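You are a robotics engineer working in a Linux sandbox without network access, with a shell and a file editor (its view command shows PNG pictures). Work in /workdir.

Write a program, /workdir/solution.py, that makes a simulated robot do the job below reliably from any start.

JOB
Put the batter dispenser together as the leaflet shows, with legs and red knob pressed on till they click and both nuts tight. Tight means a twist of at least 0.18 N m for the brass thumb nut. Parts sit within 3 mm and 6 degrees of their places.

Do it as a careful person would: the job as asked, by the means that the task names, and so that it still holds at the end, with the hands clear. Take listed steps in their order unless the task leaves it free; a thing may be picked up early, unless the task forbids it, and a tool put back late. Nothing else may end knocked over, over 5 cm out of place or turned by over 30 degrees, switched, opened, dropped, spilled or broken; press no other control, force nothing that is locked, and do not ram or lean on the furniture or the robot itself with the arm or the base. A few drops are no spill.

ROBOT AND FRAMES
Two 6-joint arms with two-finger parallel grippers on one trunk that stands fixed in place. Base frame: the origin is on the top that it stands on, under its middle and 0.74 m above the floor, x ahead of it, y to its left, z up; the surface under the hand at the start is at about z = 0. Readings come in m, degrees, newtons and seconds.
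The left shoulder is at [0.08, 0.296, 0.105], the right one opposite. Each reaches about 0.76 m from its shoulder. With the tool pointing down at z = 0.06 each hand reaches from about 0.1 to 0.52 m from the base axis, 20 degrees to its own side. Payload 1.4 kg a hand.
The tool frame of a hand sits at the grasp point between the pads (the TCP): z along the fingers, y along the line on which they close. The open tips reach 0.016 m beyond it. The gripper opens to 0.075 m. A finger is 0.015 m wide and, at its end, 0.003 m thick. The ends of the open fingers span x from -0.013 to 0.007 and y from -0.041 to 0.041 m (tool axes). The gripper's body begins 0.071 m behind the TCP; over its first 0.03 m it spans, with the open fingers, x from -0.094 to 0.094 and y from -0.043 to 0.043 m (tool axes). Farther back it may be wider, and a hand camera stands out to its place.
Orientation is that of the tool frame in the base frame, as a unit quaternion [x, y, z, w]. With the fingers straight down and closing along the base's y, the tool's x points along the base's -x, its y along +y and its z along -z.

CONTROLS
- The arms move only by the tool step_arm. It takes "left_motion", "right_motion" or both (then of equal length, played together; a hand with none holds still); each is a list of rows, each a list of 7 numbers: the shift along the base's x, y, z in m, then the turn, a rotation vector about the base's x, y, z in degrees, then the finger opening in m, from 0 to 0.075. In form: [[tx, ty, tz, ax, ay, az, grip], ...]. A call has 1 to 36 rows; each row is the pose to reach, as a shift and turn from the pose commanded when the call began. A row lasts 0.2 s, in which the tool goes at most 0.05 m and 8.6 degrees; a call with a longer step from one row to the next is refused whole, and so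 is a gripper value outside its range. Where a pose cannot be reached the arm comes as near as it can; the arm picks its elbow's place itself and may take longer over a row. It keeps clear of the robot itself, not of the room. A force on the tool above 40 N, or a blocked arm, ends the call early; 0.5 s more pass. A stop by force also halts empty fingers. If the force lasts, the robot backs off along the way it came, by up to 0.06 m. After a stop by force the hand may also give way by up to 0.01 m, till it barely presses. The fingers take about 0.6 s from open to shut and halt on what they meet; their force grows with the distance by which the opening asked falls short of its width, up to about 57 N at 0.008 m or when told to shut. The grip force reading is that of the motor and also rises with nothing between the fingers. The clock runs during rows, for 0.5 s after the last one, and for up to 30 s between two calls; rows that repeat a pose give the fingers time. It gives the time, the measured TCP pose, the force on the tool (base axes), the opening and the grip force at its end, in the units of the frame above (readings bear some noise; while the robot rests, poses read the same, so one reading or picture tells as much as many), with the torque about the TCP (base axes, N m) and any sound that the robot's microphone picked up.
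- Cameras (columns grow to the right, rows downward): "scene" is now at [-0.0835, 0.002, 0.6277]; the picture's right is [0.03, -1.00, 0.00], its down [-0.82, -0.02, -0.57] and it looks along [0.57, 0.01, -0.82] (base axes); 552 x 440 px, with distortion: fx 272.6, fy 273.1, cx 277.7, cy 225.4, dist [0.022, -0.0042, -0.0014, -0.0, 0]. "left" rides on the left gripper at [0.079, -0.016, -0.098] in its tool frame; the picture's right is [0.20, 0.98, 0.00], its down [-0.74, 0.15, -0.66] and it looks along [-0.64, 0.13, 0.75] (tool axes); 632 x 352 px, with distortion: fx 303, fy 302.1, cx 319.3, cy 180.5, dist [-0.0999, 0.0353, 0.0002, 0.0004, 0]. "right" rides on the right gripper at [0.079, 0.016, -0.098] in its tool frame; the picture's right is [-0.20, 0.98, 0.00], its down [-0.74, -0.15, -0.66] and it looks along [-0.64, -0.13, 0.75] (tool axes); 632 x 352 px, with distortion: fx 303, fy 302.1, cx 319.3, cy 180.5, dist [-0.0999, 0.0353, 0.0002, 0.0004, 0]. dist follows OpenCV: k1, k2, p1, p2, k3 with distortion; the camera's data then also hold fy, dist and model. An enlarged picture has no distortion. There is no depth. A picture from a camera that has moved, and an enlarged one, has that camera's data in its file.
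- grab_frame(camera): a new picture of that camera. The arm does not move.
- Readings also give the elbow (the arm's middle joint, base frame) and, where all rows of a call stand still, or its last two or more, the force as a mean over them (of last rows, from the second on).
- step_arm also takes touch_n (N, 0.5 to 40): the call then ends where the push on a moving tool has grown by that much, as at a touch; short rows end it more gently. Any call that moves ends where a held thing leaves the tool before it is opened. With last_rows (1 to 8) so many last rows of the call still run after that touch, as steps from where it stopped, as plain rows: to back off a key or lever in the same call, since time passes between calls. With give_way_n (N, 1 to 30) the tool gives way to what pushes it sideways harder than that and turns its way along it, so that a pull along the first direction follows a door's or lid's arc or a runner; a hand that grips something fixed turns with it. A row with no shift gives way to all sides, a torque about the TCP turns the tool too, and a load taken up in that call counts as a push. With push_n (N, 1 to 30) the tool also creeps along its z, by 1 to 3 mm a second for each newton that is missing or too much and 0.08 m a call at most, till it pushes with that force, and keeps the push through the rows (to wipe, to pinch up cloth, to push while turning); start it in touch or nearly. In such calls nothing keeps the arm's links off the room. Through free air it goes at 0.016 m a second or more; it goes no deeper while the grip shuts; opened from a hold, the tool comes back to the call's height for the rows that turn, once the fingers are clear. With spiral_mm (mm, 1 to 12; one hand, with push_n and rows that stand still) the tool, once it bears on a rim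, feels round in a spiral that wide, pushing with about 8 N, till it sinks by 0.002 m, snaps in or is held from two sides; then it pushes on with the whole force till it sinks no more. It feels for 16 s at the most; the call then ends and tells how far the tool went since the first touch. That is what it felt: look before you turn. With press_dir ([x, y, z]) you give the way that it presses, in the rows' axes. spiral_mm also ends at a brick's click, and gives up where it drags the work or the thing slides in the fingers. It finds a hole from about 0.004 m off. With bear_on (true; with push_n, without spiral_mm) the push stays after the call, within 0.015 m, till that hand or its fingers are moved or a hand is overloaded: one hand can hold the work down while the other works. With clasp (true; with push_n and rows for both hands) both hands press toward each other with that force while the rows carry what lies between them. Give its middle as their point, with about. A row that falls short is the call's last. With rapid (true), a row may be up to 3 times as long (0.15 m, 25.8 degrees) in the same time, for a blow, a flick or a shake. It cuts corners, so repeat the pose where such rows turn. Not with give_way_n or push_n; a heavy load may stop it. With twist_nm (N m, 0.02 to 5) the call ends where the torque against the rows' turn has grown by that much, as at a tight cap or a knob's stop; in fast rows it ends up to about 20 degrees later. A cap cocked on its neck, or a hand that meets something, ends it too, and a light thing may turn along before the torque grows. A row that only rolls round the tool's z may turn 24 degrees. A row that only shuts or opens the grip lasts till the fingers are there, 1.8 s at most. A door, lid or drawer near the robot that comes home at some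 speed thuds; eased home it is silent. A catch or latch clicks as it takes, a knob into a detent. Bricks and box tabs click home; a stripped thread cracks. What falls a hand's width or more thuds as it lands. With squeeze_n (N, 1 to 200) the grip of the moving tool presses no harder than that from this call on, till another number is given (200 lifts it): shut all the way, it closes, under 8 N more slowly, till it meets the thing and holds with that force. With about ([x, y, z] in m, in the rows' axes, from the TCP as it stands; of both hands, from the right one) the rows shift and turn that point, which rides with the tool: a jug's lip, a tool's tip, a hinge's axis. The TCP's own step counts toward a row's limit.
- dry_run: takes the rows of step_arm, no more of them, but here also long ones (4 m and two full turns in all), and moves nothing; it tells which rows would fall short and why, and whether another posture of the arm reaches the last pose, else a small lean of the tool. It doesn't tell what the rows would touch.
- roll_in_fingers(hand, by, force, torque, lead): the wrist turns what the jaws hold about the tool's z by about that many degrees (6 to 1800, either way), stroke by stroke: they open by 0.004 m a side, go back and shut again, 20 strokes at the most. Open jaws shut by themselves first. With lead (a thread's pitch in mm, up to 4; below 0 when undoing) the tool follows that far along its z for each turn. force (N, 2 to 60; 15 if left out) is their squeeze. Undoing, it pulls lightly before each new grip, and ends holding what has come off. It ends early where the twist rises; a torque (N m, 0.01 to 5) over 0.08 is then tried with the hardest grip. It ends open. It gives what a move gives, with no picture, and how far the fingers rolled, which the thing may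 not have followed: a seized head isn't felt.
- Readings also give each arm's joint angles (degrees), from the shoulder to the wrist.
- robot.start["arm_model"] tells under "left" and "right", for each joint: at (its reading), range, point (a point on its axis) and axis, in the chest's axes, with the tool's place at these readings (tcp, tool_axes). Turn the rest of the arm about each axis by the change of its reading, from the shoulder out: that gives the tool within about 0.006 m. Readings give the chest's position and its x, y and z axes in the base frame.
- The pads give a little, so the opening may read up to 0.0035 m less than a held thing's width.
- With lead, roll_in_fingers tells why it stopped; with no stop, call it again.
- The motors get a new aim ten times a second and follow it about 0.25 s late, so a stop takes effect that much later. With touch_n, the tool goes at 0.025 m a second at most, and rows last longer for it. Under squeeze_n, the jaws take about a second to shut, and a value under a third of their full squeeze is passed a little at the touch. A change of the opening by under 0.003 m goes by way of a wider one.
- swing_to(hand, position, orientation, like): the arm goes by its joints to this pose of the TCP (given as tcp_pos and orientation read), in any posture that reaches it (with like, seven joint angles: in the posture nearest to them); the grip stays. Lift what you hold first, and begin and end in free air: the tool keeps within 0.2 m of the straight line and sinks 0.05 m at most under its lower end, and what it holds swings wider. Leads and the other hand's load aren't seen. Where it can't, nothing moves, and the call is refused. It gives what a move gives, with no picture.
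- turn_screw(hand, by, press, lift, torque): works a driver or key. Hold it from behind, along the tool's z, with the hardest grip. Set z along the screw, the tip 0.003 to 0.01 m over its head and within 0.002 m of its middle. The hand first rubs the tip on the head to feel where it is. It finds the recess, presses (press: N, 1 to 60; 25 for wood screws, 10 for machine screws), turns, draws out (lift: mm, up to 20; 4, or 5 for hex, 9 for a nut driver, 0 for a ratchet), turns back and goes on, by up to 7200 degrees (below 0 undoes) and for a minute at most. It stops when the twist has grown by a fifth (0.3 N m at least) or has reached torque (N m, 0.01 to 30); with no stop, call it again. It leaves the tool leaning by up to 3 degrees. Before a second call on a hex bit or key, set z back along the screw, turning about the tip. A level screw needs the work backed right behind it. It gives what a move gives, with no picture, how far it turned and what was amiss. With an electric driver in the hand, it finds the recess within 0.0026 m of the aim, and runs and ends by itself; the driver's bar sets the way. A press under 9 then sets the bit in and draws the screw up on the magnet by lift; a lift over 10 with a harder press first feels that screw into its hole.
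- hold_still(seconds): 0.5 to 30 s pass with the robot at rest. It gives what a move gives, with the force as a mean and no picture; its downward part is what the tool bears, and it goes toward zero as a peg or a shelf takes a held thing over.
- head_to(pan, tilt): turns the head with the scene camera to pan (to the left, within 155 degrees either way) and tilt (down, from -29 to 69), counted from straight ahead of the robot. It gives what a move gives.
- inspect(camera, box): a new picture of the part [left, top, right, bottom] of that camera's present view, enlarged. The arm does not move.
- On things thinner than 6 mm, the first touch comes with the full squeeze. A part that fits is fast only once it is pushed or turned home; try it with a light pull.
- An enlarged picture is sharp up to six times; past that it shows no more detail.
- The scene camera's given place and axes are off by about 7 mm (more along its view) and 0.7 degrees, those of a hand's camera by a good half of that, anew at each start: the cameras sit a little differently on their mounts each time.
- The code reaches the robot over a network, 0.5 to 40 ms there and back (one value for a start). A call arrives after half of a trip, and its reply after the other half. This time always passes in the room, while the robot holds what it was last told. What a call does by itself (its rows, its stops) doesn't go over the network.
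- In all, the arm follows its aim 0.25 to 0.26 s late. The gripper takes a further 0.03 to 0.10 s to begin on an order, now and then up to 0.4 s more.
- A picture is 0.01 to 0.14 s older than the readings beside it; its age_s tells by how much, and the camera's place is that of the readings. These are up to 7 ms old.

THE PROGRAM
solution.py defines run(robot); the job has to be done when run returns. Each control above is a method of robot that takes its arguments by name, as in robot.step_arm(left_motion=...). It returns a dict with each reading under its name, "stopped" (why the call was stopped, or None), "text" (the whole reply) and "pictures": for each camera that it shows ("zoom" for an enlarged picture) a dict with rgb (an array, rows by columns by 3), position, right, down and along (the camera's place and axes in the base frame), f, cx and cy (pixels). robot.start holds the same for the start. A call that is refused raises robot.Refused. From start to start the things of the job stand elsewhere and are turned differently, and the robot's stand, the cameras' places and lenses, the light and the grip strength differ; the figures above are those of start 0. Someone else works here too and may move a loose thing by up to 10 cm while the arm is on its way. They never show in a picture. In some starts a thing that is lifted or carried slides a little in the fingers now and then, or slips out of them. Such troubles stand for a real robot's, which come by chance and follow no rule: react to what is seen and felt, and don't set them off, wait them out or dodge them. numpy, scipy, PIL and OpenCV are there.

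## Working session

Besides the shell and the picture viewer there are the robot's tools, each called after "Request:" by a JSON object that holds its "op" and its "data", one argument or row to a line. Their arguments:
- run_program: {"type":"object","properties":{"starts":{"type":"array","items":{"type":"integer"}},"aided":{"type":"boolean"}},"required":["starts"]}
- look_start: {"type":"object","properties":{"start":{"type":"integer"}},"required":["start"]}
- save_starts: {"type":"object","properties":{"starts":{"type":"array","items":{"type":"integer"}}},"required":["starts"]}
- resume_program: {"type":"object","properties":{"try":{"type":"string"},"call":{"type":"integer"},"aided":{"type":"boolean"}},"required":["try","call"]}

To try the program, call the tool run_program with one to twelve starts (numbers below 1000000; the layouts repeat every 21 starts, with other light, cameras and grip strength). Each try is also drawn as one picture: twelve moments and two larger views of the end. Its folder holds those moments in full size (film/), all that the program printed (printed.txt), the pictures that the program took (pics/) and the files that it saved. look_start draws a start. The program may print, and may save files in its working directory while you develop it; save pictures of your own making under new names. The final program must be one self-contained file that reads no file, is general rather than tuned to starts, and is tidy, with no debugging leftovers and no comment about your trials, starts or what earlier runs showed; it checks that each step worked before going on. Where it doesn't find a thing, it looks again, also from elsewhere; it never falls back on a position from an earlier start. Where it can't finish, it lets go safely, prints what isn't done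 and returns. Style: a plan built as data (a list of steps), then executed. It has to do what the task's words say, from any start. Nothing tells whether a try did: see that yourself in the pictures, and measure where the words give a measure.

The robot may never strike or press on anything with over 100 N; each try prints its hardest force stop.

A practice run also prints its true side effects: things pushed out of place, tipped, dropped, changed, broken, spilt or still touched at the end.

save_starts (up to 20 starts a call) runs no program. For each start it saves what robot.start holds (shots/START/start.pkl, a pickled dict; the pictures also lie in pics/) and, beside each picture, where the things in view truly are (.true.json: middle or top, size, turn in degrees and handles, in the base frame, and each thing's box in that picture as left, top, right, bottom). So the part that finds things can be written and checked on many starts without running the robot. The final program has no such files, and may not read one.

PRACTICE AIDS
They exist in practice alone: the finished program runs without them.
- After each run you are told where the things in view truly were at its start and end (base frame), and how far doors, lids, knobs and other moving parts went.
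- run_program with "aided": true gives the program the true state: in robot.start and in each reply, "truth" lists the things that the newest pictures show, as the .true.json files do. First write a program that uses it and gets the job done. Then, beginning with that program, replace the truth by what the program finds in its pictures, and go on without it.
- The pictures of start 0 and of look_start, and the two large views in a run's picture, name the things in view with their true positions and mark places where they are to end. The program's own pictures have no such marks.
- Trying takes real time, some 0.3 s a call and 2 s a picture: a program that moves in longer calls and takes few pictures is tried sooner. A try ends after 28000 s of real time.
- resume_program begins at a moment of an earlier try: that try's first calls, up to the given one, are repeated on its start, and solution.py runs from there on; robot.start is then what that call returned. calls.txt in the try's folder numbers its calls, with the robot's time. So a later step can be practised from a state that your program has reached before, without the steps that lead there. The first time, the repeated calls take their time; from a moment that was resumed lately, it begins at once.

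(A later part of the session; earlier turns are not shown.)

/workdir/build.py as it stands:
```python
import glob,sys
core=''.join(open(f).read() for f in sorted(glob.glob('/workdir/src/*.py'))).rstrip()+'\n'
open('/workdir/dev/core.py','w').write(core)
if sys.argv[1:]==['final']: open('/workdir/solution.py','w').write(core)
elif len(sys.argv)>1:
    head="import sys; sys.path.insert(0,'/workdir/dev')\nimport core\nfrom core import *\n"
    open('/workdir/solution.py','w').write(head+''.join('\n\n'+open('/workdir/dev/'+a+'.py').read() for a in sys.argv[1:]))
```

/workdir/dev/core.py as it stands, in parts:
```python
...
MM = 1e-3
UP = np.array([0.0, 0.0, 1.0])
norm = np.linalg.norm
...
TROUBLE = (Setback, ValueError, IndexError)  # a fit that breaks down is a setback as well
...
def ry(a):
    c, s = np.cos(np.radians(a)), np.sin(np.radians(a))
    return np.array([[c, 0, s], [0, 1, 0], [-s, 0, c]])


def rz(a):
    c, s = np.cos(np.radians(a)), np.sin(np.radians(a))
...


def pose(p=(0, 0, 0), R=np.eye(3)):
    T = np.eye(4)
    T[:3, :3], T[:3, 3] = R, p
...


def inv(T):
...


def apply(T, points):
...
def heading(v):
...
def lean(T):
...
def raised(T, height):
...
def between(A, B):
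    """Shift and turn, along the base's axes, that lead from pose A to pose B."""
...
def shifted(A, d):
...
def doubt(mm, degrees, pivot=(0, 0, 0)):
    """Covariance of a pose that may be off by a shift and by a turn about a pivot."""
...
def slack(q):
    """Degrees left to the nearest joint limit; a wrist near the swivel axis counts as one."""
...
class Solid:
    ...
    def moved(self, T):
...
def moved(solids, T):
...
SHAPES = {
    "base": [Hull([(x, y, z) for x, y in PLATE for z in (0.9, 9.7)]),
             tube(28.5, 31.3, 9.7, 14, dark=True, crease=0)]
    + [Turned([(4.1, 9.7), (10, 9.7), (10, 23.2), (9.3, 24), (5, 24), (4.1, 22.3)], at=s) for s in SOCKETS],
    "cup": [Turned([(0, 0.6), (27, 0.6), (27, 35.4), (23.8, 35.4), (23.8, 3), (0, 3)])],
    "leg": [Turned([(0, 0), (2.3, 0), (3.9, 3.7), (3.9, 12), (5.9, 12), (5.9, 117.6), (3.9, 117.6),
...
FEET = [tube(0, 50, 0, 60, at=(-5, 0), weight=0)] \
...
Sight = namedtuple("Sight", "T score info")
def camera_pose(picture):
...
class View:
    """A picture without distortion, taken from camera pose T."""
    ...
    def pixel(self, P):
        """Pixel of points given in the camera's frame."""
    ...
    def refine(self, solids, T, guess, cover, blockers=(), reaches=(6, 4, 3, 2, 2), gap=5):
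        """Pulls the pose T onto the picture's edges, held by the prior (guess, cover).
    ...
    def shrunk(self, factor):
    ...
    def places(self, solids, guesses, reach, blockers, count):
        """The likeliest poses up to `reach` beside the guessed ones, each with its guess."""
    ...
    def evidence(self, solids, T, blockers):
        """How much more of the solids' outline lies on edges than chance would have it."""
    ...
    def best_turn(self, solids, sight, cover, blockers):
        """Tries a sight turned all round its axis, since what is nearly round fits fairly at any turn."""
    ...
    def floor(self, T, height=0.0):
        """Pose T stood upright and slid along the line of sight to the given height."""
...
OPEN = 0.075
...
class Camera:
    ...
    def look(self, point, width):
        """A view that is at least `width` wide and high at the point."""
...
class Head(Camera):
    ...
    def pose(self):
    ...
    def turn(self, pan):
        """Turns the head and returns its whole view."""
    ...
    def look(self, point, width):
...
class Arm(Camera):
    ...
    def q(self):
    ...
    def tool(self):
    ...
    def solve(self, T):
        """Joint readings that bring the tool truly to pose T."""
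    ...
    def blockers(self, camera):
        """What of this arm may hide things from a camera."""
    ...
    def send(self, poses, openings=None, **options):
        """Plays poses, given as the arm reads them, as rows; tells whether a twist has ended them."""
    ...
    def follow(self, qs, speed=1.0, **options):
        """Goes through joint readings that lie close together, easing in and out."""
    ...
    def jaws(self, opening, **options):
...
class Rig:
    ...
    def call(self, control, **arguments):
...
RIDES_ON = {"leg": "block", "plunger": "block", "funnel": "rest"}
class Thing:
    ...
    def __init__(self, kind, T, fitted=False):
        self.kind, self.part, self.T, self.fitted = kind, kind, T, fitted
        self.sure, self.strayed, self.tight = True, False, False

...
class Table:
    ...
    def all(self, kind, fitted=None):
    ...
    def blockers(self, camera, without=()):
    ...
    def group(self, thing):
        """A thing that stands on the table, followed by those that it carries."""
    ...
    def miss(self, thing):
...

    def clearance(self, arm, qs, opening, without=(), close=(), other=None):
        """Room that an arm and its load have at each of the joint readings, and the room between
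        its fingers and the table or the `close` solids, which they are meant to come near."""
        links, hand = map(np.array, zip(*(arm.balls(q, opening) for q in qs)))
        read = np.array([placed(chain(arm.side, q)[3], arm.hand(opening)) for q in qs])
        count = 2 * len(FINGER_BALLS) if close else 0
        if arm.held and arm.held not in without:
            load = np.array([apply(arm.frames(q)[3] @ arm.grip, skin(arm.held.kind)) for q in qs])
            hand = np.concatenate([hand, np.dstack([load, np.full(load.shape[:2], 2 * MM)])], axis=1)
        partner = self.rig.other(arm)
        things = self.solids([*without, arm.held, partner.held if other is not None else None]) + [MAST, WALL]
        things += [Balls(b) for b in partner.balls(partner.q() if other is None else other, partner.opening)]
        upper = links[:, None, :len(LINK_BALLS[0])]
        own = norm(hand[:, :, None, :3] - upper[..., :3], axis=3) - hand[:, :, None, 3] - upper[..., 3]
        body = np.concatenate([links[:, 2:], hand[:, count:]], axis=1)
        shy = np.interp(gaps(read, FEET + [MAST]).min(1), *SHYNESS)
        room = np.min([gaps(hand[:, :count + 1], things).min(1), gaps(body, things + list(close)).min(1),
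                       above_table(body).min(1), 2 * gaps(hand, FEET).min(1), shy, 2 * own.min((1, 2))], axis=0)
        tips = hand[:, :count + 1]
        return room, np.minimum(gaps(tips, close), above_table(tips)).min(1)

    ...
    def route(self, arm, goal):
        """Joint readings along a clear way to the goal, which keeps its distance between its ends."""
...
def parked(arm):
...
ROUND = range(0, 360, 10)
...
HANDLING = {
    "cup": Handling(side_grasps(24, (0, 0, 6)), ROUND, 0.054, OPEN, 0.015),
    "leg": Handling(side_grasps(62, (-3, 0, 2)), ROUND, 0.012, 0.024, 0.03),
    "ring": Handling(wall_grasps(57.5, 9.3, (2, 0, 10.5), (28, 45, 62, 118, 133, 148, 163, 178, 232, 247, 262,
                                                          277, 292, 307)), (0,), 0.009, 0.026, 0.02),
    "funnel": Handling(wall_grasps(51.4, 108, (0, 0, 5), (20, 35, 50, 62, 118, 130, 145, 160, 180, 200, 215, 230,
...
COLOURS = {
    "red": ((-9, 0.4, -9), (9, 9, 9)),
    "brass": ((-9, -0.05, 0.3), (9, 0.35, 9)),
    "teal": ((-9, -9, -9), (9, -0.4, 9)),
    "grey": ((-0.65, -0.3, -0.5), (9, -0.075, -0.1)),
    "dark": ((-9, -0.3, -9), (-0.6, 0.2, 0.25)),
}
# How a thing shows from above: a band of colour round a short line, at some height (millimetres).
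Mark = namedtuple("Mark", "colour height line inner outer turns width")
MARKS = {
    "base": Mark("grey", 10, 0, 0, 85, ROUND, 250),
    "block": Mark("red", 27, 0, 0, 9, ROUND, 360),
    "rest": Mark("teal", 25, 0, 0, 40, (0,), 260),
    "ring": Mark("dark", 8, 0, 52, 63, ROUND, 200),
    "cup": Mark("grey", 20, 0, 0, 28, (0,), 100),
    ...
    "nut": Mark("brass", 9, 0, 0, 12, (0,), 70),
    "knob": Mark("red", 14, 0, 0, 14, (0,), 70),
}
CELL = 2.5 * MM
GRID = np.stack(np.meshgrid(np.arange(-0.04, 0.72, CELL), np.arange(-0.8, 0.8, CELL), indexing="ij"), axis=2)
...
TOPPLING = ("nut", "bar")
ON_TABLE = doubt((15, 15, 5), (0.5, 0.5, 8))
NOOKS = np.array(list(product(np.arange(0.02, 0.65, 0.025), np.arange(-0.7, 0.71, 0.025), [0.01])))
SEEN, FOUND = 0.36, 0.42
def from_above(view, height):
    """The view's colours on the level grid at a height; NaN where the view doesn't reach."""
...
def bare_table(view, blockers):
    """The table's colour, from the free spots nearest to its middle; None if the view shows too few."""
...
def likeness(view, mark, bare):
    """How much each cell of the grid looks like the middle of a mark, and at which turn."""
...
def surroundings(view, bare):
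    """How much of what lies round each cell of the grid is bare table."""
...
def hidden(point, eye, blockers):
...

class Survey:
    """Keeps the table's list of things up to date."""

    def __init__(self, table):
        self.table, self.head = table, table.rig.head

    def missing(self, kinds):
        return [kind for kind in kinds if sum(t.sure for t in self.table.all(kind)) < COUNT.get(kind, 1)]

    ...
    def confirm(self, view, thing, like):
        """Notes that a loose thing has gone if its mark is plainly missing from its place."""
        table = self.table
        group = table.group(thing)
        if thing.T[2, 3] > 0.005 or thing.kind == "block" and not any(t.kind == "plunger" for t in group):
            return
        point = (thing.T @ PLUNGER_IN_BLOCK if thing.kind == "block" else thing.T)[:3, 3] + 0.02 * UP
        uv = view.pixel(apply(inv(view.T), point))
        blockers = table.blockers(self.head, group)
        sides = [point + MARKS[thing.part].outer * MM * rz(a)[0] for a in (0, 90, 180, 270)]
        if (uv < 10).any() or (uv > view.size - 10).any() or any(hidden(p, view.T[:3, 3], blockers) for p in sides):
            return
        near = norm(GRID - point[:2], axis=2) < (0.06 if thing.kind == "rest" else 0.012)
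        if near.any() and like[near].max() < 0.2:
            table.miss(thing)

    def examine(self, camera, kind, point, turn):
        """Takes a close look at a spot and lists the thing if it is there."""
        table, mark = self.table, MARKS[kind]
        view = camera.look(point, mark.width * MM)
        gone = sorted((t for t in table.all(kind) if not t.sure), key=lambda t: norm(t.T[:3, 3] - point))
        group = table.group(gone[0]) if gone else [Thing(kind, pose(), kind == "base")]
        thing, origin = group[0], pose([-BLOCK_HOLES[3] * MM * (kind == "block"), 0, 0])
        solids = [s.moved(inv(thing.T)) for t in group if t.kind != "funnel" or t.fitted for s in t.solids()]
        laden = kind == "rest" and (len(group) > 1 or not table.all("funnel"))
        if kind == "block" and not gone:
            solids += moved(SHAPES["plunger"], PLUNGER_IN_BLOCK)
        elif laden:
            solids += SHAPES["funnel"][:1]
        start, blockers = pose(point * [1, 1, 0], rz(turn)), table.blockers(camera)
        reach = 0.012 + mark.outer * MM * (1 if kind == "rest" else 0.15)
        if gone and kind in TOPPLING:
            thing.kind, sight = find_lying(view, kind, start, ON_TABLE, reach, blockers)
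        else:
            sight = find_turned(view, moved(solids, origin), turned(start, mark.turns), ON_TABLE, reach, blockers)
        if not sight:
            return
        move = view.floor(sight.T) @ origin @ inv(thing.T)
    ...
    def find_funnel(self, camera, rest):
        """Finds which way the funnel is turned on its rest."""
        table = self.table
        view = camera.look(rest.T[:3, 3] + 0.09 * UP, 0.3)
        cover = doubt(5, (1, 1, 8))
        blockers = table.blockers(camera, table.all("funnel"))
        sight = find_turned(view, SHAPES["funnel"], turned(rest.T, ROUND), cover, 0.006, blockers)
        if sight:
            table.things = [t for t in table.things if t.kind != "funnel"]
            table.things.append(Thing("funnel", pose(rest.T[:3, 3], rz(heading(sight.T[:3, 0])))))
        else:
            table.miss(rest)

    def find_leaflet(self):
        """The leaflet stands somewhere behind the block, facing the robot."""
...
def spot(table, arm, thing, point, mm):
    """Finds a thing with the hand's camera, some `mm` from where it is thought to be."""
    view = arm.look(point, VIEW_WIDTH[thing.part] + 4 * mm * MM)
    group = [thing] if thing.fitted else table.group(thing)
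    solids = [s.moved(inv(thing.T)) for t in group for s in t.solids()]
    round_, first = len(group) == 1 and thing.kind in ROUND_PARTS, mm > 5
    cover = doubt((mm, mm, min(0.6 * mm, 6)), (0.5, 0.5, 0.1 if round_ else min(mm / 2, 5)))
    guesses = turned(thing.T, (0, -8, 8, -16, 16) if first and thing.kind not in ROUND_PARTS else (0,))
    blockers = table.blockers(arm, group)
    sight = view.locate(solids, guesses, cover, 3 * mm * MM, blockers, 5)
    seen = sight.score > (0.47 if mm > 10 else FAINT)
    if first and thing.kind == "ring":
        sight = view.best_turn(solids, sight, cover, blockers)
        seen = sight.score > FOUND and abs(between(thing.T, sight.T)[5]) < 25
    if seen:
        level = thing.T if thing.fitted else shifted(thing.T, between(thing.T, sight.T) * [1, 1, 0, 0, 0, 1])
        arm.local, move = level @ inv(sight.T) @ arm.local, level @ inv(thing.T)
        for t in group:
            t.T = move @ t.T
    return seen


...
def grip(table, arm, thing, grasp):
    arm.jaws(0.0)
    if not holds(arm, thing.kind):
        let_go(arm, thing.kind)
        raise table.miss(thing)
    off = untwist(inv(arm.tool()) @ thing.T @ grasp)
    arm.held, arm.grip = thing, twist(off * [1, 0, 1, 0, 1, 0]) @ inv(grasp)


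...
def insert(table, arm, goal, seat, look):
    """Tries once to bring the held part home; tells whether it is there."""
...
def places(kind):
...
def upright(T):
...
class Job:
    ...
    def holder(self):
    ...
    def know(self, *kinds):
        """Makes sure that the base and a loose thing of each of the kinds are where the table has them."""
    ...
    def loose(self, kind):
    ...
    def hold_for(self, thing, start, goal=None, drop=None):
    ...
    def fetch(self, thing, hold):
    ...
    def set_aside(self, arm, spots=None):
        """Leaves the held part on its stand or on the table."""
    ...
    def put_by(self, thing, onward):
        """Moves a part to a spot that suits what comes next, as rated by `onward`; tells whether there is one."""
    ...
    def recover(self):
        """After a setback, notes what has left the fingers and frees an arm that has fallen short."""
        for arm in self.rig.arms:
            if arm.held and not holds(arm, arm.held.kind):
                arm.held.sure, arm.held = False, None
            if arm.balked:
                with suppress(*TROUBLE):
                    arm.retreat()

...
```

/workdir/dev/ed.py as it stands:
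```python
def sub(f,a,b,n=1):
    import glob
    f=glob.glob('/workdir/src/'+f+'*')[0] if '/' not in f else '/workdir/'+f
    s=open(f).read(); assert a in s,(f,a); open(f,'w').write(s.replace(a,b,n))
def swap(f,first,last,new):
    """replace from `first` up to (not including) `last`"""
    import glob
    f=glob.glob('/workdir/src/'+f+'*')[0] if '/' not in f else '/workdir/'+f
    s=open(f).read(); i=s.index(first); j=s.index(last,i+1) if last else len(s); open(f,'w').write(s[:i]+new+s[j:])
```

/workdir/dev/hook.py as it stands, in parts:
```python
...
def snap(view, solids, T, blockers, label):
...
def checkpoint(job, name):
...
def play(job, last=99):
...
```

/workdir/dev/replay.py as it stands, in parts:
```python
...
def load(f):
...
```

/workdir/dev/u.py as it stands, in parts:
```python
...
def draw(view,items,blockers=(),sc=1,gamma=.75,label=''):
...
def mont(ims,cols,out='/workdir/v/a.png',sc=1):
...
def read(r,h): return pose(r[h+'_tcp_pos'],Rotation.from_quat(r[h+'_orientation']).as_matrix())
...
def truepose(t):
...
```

View /workdir/v/a.png

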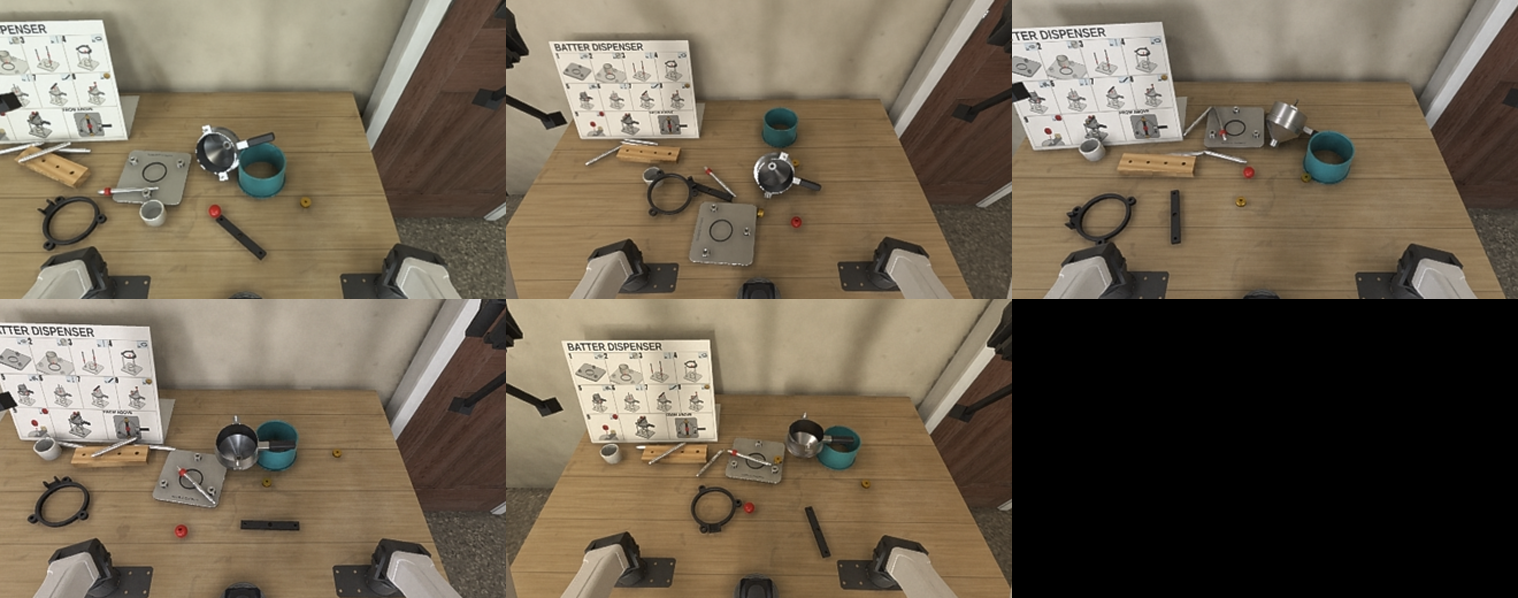

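```bash
cd /workdir && cat dev/u.py | head -40; cat > /tmp/lk.py <<'E'
import sys; sys.path.insert(0,'/workdir/dev')
import pickle,glob,json,core
from core import *
from PIL import Image
def jview(f):
    j=json.load(open(f+'.json')); j['rgb']=np.array(Image.open(f+'.png').convert('RGB')); return View(j,camera_pose(j))
V=[]
for d in sorted(glob.glob('/workdir/runs/033*'))[1:]:
    p=pickle.load(open(d+'/after_funnel.pkl','rb'))[0]
    V.append(View(dict(rgb=cv2.imdecode(p[1],1),f=p[3],cx=p[4][0],cy=p[4][1]),p[2]))
V+=[jview('/workdir/runs/045_start117/pics/331_zoom'),jview('/workdir/runs/045_start117/pics/335_zoom'),jview('/workdir/runs/045_start122/pics/325_zoom')]
COLOURS['steel']=((-9,-0.3,-0.6),(9,0.1,-0.08))
ims=[]
for v in V:
    bare=bare_table(v,FEET); m=Mark('steel',5,0,0,60,(0,),300)
    like,_=likeness(v,m,bare); c=from_above(v,.005)-bare; lo,hi=COLOURS['steel']; mask=((c>lo)&(c<hi)).all(2)
    im=np.dstack([mask*120,like.clip(0,1)*255,mask*120]).astype(np.uint8).copy()
    peaks=np.argwhere((like>.22)&(surroundings(v,bare)>.15)&(like>=cv2.dilate(like,np.ones((13,13),np.uint8))))
    for i,j in peaks: cv2.circle(im,(int(j),int(i)),4,(0,0,255),-1)
    ims.append(im[::-1,::-1][:,70:-70])
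ims.append(ims[0]*0)
cv2.imwrite('/workdir/v/a.png',np.vstack([np.hstack(ims[i:i+3]) for i in range(0,9,3)]))
E
python3 build.py && python3 /tmp/lk.py
```

```text
import sys,pickle,json,glob,time
sys.path.insert(0,'/workdir/dev')
from core import *
np.set_printoptions(precision=2,suppress=True,linewidth=170)
def draw(view,items,blockers=(),sc=1,gamma=.75,label=''):
    im=cv2.resize((255*(view.rgb[...,::-1]/255)**gamma).astype(np.uint8),None,fx=sc,fy=sc,interpolation=cv2.INTER_CUBIC)
    for model,T in items:
        e=view.outline(model,T,blockers)
        if not len(e.point): continue
        uv,n,_=view.project(e,T); d,q=view.match(uv,n,e.dark,2)
        for p,a,b in zip((uv+.5)*sc-.5,d,q):
            x,y=int(round(p[0])),int(round(p[1])); im[y:y+2,x:x+2]=(0,255,0) if b>.3 and abs(a)<1.2 else (0,0,255)
    cv2.putText(im,label,(3,16),0,.55,(0,255,255),1)
    return im
def mont(ims,cols,out='/workdir/v/a.png',sc=1):
    ims=[cv2.resize(i,None,fx=sc,fy=sc,interpolation=cv2.INTER_AREA) for i in ims]
    h=max(i.shape[0] for i in ims); w=max(i.shape[1] for i in ims); M=np.zeros((-(-len(ims)//cols)*h,cols*w,3),np.uint8)
    for k,i in enumerate(ims): M[k//cols*h:k//cols*h+i.shape[0],k%cols*w:k%cols*w+i.shape[1]]=i
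    cv2.imwrite(out,M)
def read(r,h): return pose(r[h+'_tcp_pos'],Rotation.from_quat(r[h+'_orientation']).as_matrix())
KIND={'dispenser base':'base','drip cup':'cup','carrier ring':'ring','batter funnel':'funnel','valve plunger':'plunger','guide bar':'bar','dispenser leg':'leg','brass thumb nut':'nut','red plunger knob':'knob','drying block':'block','funnel rest':'rest','dispenser leaflet':'leaflet'}
OFF={'base':(0,10,12),'cup':(0,0,18),'ring':(1,8,14),'funnel':(44,0,70),'plunger':(0,0,74),'bar':(0,0,5),'leg':(0,0,65),'nut':(0,0,6.5),'knob':(0,0,12.5),'block':(0,0,11),'rest':(0,0,37.5),'leaflet':(0,0,133)}
def truepose(t):
    k=KIND[t['name']]; return k,pose(t['centre'],rz(t['yaw']))@pose(-np.array(OFF[k])*MM)
def surveylog(s):
    L=pickle.load(open(glob.glob(f'/workdir/runs/01[12]_start{s}/log.pkl')[0],'rb'))
    tr={}
    al=[t for l in L for t in l['truth'] or []]+[t for c in ('scene','left','right') for t in json.load(open(f'/workdir/shots/{s}/pics/000_{c}.true.json'))['things']]
    tr=[]
    for t in al:
        if not any(o['name']==t['name'] and norm(np.subtract(o['centre'],t['centre']))<.02 for o in tr): tr.append(t)
    return L,[truepose(t) for t in tr]
LAYOUTS=[s for s in range(20) if s!=13]
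class Fake:
    def __init__(s,n): s.start=pickle.load(open(f'/workdir/shots/{n}/start.pkl','rb'))
def faketable(n):
    rig=Rig(Fake(n)); tb=Table(rig); L,tr=surveylog(n)
    tb.things=[Thing(k,T) for k,T in tr]
    for a in rig.arms: a.read=a.aim=chain(a.side,parked(a))[3]
    tb.all('base')[0].fitted=True
```

View /workdir/v/a.png

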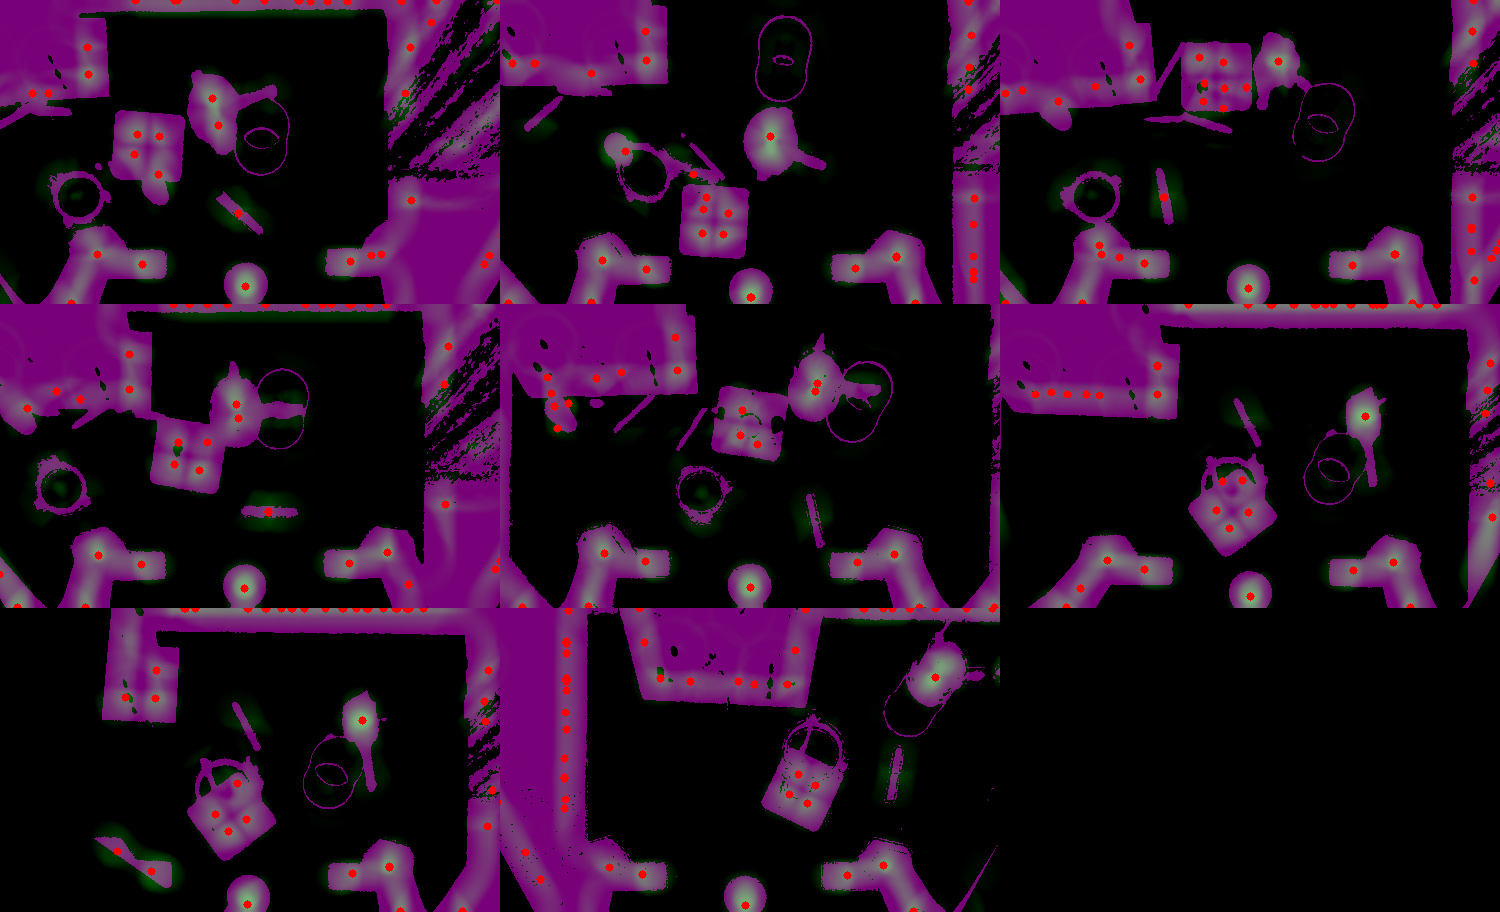

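```bash
cd /workdir && cat > /tmp/p1.py <<'E'
import sys; sys.path.insert(0,'/workdir/dev')
from ed import *
sub('70','''    "dark": ((-9, -0.3, -9), (-0.6, 0.2, 0.25)),
''','''    "steel": ((-9, -0.3, -0.6), (9, 0.1, -0.08)),
    "dark": ((-9, -0.3, -9), (-0.6, 0.2, 0.25)),
''')
sub('70','''    "knob": Mark("red", 14, 0, 0, 14, (0,), 70),
''','''    "knob": Mark("red", 14, 0, 0, 14, (0,), 70),
    "funnel": Mark("steel", 5, 0, 0, 60, ROUND, 320),
''')
sub('70','''ON_TABLE = doubt''','''LEANS = [rz(a) @ ry(tilt) for tilt, step in ((0, 360), (14, 60), (28, 30), (42, 20), (56, 15), (75, 20), (95, 20))
         for a in range(0, 360, step)]
ON_TABLE = doubt''')
sub('70','''class Survey:''','''def find_leaning(view, point, blockers):
    """Finds the funnel on the table, on the line of sight to a point, however it leans: first its round
    body, then the turn of its handle. Returns its pose, or None."""
    middle = pose(0.07 * UP)
    solids, cover = moved(SHAPES["funnel"], inv(middle)), doubt(3, 3)

    def grounded(T):
        lowest = ((solids[0].p - [0, middle[2, 3]]) @ [-norm(T[:2, 2]), T[2, 2]]).min()
        return pose(view.floor(T, -lowest)[:3, 3], T[:3, :3])

    guesses = [grounded(pose(point, R)) for R in LEANS]
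    sights = []
    for start, _ in view.shrunk(2).places(solids[:1], guesses, 0.05, blockers, 24):
        for reaches in ((10, 7, 5), (4, 3, 2)):
            start = grounded(start)
            sight = view.refine(solids[:1], start, start, doubt(3, 5), blockers, reaches)
            start = sight.T
        sights.append(sight)
    sights.sort(key=lambda s: -view.evidence(solids[:1], s.T, blockers))
    sight = max((view.best_turn(solids, s._replace(score=0), cover, blockers) for s in sights[:3]),
                key=lambda s: view.evidence(solids, s.T, blockers))
    return (grounded(sight.T) @ inv(middle), sight.score)


class Survey:''')
E
python3 /tmp/p1.py; python3 build.py; cat > dev/tfun.py <<'E'
from u import *
import core
from PIL import Image
def jview(f):
    j=json.load(open(f+'.json')); j['rgb']=np.array(Image.open(f+'.png').convert('RGB')); return View(j,camera_pose(j))
def zoom(v,point,width):
    c=apply(inv(v.T),point); uv=v.pixel(c); k=440/(width*v.f/c[2])
    M=np.array([[k,0,276-k*uv[0]],[0,k,220-k*uv[1]]]); ce=M@np.r_[v.centre,1]
    return View(dict(rgb=cv2.warpAffine(v.rgb,M,(552,440),flags=cv2.INTER_CUBIC,borderMode=cv2.BORDER_REPLICATE),f=v.f*k,cx=ce[0],cy=ce[1]),v.T)
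V=[]
for d in sorted(glob.glob('/workdir/runs/033*'))[1:]:
    L=pickle.load(open(d+'/after_funnel.pkl','rb')); p=L[0]
    tr=[x for q in L for x in q[5]]; f=next(x for x in tr if x['name']=='batter funnel')
    V.append((View(dict(rgb=cv2.imdecode(p[1],1),f=p[3],cx=p[4][0],cy=p[4][1]),p[2]),f,[truepose(next(x for x in tr if x['name']==n)) for n in ('funnel rest','dispenser base')]))
f=dict(centre=[.362,-.268,.035],yaw=-168,tilt=56); o=[('rest',pose([.303,-.211,0]))]
V+=[(jview('/workdir/runs/045_start117/pics/331_zoom'),f,o),(jview('/workdir/runs/045_start117/pics/335_zoom'),f,o)]
ims=[]
for v,f,o in V:
    B=[s for k,T in o for s in moved(SHAPES[k],T)]
    bare=bare_table(v,FEET); like,_=likeness(v,MARKS['funnel'],bare)
    like[norm(GRID-f['centre'][:2],axis=2)>.13]=0; i,j=np.unravel_index(like.argmax(),like.shape); p=np.r_[GRID[i,j],.005]
    z=zoom(v,p,.32); t=time.time(); T,s=find_leaning(z,p,B)
    print(f"{like.max():.2f} hidden {hidden(p,v.T[:3,3],B)} {s:.2f} {time.time()-t:.0f}s",apply(T,[.044,0,.07])*1e3,round(lean(T)),round(heading(T[:3,0])),'true',f['centre'],f['tilt'],f['yaw'])
    ims.append(draw(z,[(SHAPES['funnel'],T)],B,label=f'{s:.2f}'))
mont(ims,4,sc=.72)
E
cd dev && python3 tfun.py
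```

```text
Traceback (most recent call last):
  File "/workdir/dev/tfun.py", line 14, in <module>
    V.append((View(dict(rgb=cv2.imdecode(p[1],1),f=p[3],cx=p[4][0],cy=p[4][1]),p[2]),f,[truepose(next(x for x in tr if x['name']==n)) for n in ('funnel rest','dispenser base')]))
                                                                                                 ~~~~^^^^^^^^^^^^^^^^^^^^^^^^^^^^^^^
StopIteration
```

View /workdir/v/a.png

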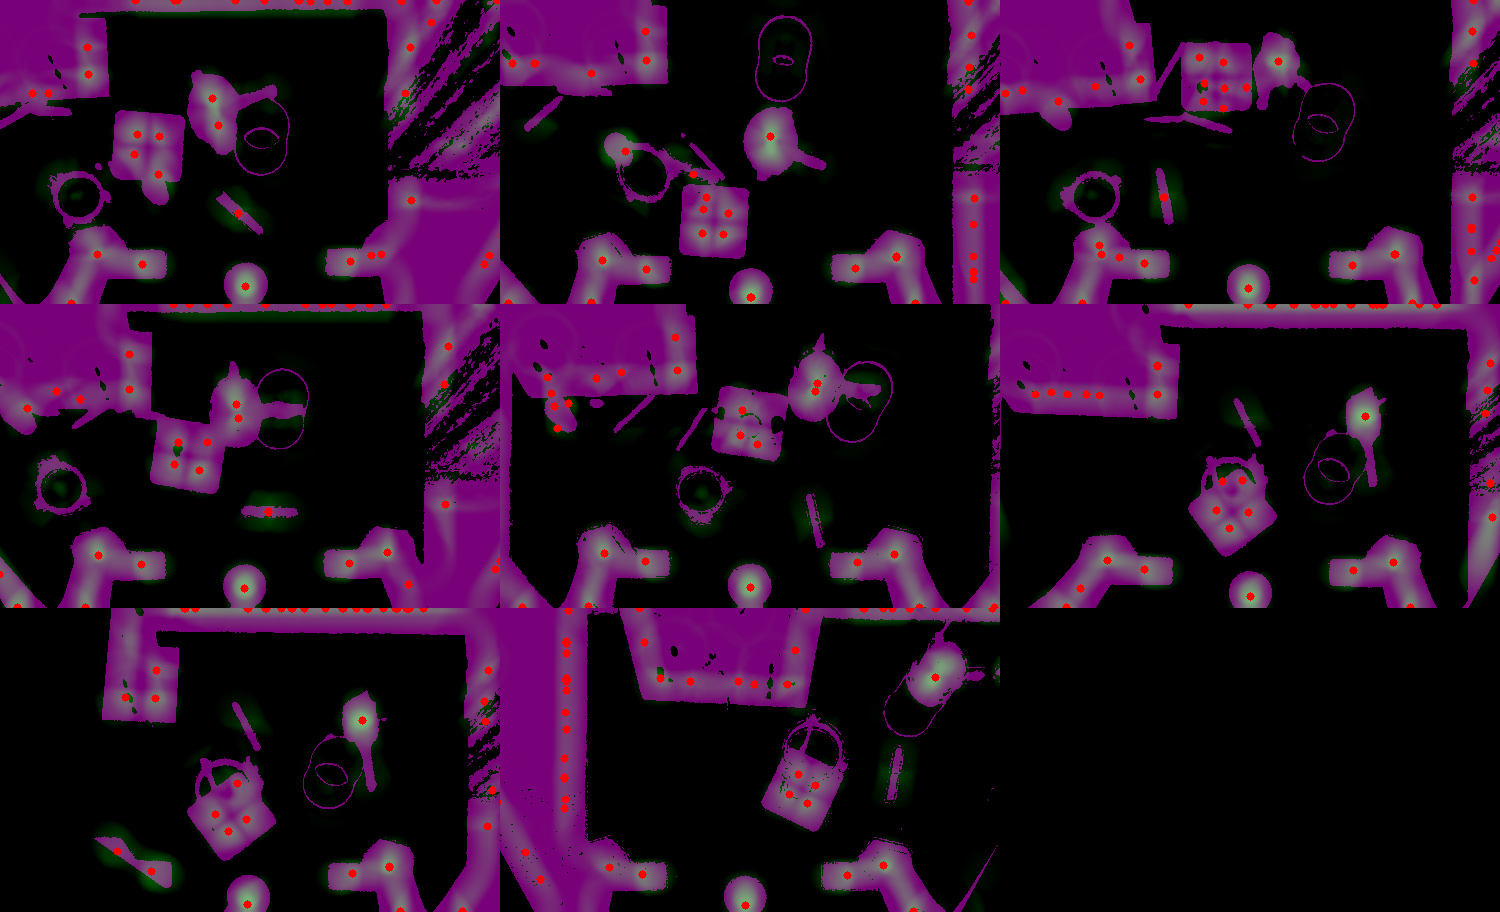

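```bash
cd /workdir/dev && python3 - <<'E'
s=open('tfun.py').read()
s=s.replace("[truepose(next(x for x in tr if x['name']==n)) for n in ('funnel rest','dispenser base')]","[truepose(x) for x in {x['name']:x for x in tr if x['name'] in ('funnel rest','dispenser base')}.values()]")
open('tfun.py','w').write(s)
E
python3 tfun.py
```

```text
0.63 hidden False 0.16 11s [405.96  36.25  64.88] 55 -91 true [0.404, 0.021, 0.065] 56 -91.0
0.68 hidden False 0.18 11s [326.88 -90.    36.65] 54 -101 true [0.34, -0.091, 0.035] 56 -100.0
0.63 hidden False 0.15 11s [473.95 -98.26  34.77] 56 -110 true [0.474, -0.099, 0.035] 56 -111.0
0.57 hidden False 0.21 12s [377.67 -14.32  69.5 ] 11 -90 true [0.375, -0.029, 0.069] 12 -88.0
0.57 hidden False 0.15 11s [ 431.06 -187.35   69.17] 3 -93 true [0.428, -0.184, 0.066] 2 -90.0
0.76 hidden False 0.12 10s [ 382.25 -273.77   37.49] 59 -156 true [0.362, -0.268, 0.035] 56 -168
0.76 hidden False 0.10 10s [ 375.94 -269.62   39.56] 55 -159 true [0.362, -0.268, 0.035] 56 -168
```

View /workdir/v/a.png

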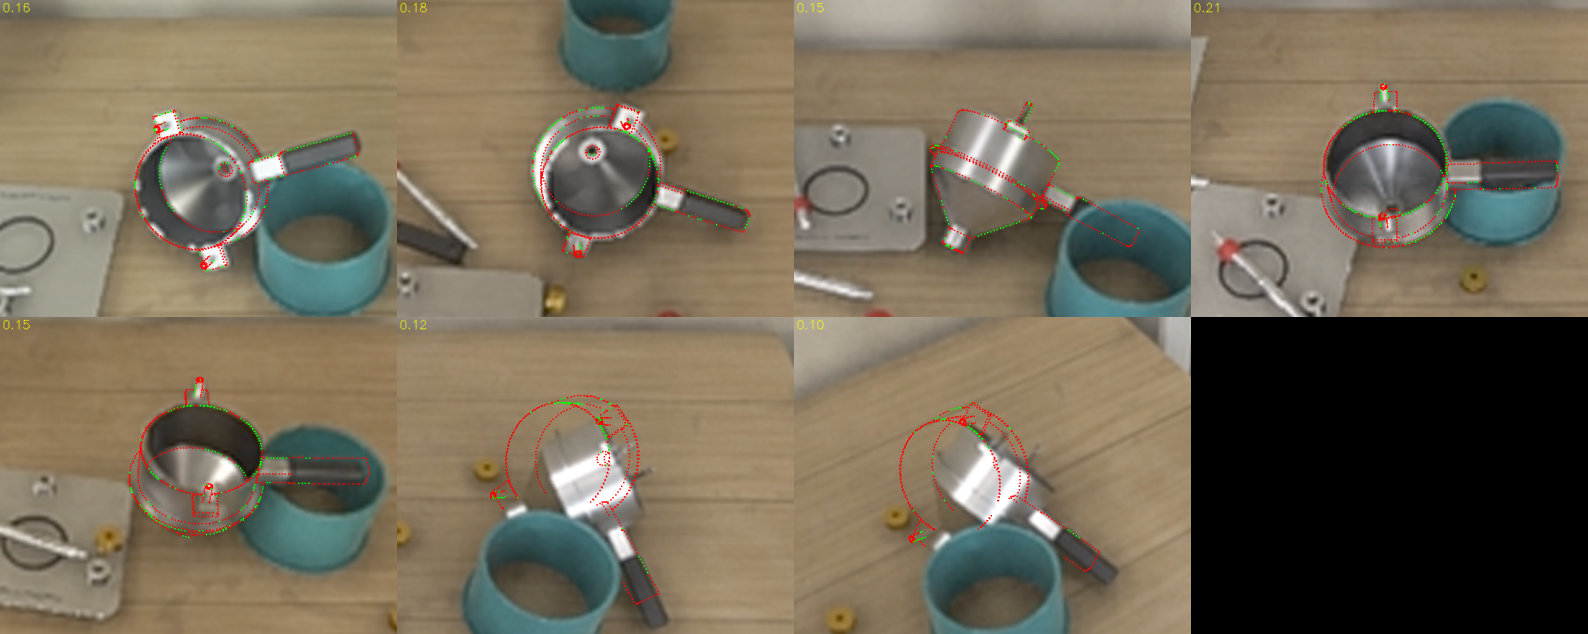

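```bash
cd /workdir && cat > /tmp/p2.py <<'E'
import sys; sys.path.insert(0,'/workdir/dev')
from ed import *
sub('70','''    return (grounded(sight.T) @ inv(middle), sight.score)
''','''    return Sight(grounded(sight.T) @ inv(middle), sight.score, None)
''')
sub('70','''s._replace(score=0)''','s')
sub('70','''        if thing.T[2, 3] > 0.005 or thing.kind == "block" and not any(t.kind == "plunger" for t in group):
            return
''','''        unmarked = thing.kind == "funnel" or thing.kind == "block" and not any(t.kind == "plunger" for t in group)
        if unmarked or thing.T[2, 3] > 0.005:
            return
''')
sub('70','''        table, mark = self.table, MARKS[kind]
        view = camera.look(point, mark.width * MM)
''','''        if kind == "funnel":
            return self.find_dropped_funnel(camera, point)
        table, mark = self.table, MARKS[kind]
        view = camera.look(point, mark.width * MM)
''')
sub('70','''        elif laden:
            self.find_funnel(camera, thing)
''','''        elif laden and not self.find_funnel(camera, thing):
            table.miss(thing)
        elif kind == "rest" and self.missing(["funnel"]):
            self.find_funnel(camera, thing)
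''')
sub('70','''"""Finds which way the funnel is turned on its rest."""''','''"""Finds which way the funnel is turned on its rest; tells whether it is there."""''')
sub('70','''        else:
            table.miss(rest)
''','''        return bool(sight)

    def find_dropped_funnel(self, camera, point):
        for funnel in self.table.all("funnel", False):
            view = camera.look(point, MARKS["funnel"].width * MM)
            sight = find_leaning(view, point, self.table.blockers(camera))
            if sight.score > FOUND:
                funnel.T, funnel.sure = sight.T, True
''')
sub('80','''    cover = doubt((mm, mm, min(0.6 * mm, 6)), (0.5, 0.5, 0.1 if round_ else min(mm / 2, 5)))
''','''    leaning, turn = thing.kind == "funnel" and lean(thing.T) > 0.1, min(mm / 2, 5)
    cover = doubt(mm, turn) if leaning else doubt((mm, mm, min(0.6 * mm, 6)), (0.5, 0.5, 0.1 if round_ else turn))
''')
sub('80','''        level = thing.T if thing.fitted else shifted(thing.T, between(thing.T, sight.T) * [1, 1, 0, 0, 0, 1])
''','''        free = [1, 1, 0, leaning, leaning, 1]
        level = thing.T if thing.fitted else shifted(thing.T, between(thing.T, sight.T) * free)
''')
sub('80','''    arm.held, arm.grip = thing, twist''','''    thing.taken_at, arm.held, arm.grip = thing.T, thing, twist''')
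sub('50','''self.kind, self.part, self.T, self.fitted = kind, kind, T, fitted''','''self.kind, self.part, self.T, self.taken_at, self.fitted = kind, kind, T, T, fitted''')
sub('50','''    def clearance(self''','''    def lose(self, arm):
        """Notes that a part has slipped out. It may have pushed its stand; a rod may be back in its hole."""
        thing, arm.held = arm.held, None
        thing.sure = False
        for stand in self.all(RIDES_ON.get(thing.kind)):
            thing.T = thing.taken_at if stand.kind == "block" else thing.T
            self.miss(stand)

    def clearance(self''')
sub('90','''                arm.held.sure, arm.held = False, None
''','''                self.table.lose(arm)
''')
E
python3 /tmp/p2.py; cat > dev/e8.py <<'E'
_fl = core.find_leaning
def fl(view, point, blockers):
    t = time.time(); s = _fl(view, point, blockers); name, _ = snap(view, SHAPES['funnel'], s.T, blockers, f'LEAN {s.score:.2f}')
    log('   lean', name, f1(apply(s.T, [.044, 0, .07]) * 1e3, 0), round(lean(s.T)), round(heading(s.T[:3, 0])), f'{time.time() - t:.0f}s', 'TRUE', DEV.get('ft'))
    pickle.dump((cv2.imencode('.png', view.rgb)[1], view.T, view.f, view.centre, point, blockers, DEV.get('ft')), open(f"ov/{DEV['n']:03d}.lean", 'wb'))
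    return s
core.find_leaning = fl
def truth_of(job, name):
    for pan in (0, -35, 35):
        job.rig.head.turn(pan); t = [x for x in job.rig.state.get('truth') or [] if x['name'] == name]
        if t: return t[0]['centre'], t[0].get('tilt', 0), t[0]['yaw']
def drop(job, arm, kind, goal, rows):
    table = job.table; q = arm.solve(goal)
    if slack(q) < 0: q = parked(arm)
    arm.aim = arm.read; send = arm.send
    def cut(poses, **k):
        poses = poses[:rows]; return send(poses, [0.0] * (len(poses) - 2) + [min(OPEN, HANDLING[kind].opening + 0.01)] * 2)
    arm.send = cut
    try: arm.follow(table.route(arm, q), 0.7)
    finally: del arm.send
    T = arm.tool() @ arm.grip; log('DROPPED', kind, f1(T[:3, 3] * 1e3, 0), round(lean(T)))
    job.rig.call('hold_still', seconds=2.0); arm.jaws(0.0); job.recover()
def run(robot):
    job = Job(robot); table = job.table; play(job, 1); rng = np.random.default_rng(int(abs(table.all('base')[0].T[0, 3]) * 1e6))
    for n in range(3):
        try:
            job.know('funnel'); thing = job.loose('funnel')[0]
            goal = upright(table.all('base')[0].T @ places('funnel')[0]); hold = job.hold_for(thing, thing.T, goal)
            if not hold.arm: hold = job.hold_for(thing, thing.T); hold = hold._replace(turns=hold.turns * 2)
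            job.fetch(thing, hold); drop(job, hold.arm, 'funnel', raised(goal @ hold.grasp, 0.085), int(rng.integers(6, 11)))
            DEV['ft'] = truth_of(job, 'batter funnel'); log('TRUTH', DEV['ft']); checkpoint(job, f'd{n}')
        except TROUBLE as e: print('drop', n, e); job.recover(); continue
        for k in range(4):
            try:
                if not job.holder():
                    job.know('funnel'); thing = job.loose('funnel')[0]
                    if len(table.group(thing)) > 1 and lean(thing.T) < .1: print(n, DEV['ft'][1], 'in rest', k); break
                    if not job.put_by(thing, lambda T: 1): print(n, DEV['ft'], 'no hold'); return
                else: job.set_aside(job.holder())
            except TROUBLE as e:
                print(n, DEV['ft'][1], str(e)[:60]); job.recover()
                if "can't find" in str(e): return
        else: return
        if job.rig.state['time_s'] > 480: return
E
python3 build.py hook e8 && python3 tools/names.py
```

```text
unused local step in outline
unused local coarse in best_turn
unused local shift in frames
unused local marks in follow
unused local T in escape
unused local shares in escape
unused local up in escape
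unused local back in escape
unused local turns in sweep
unused local blockers in sweep
unused local start in find_fingers
unused local radius in enter
unused local under in goals
unused local base in built
unused local yaws in spots
unused globals ['THREAD', '_', 'run']
unused methods []
long lines [] lines 2320
```

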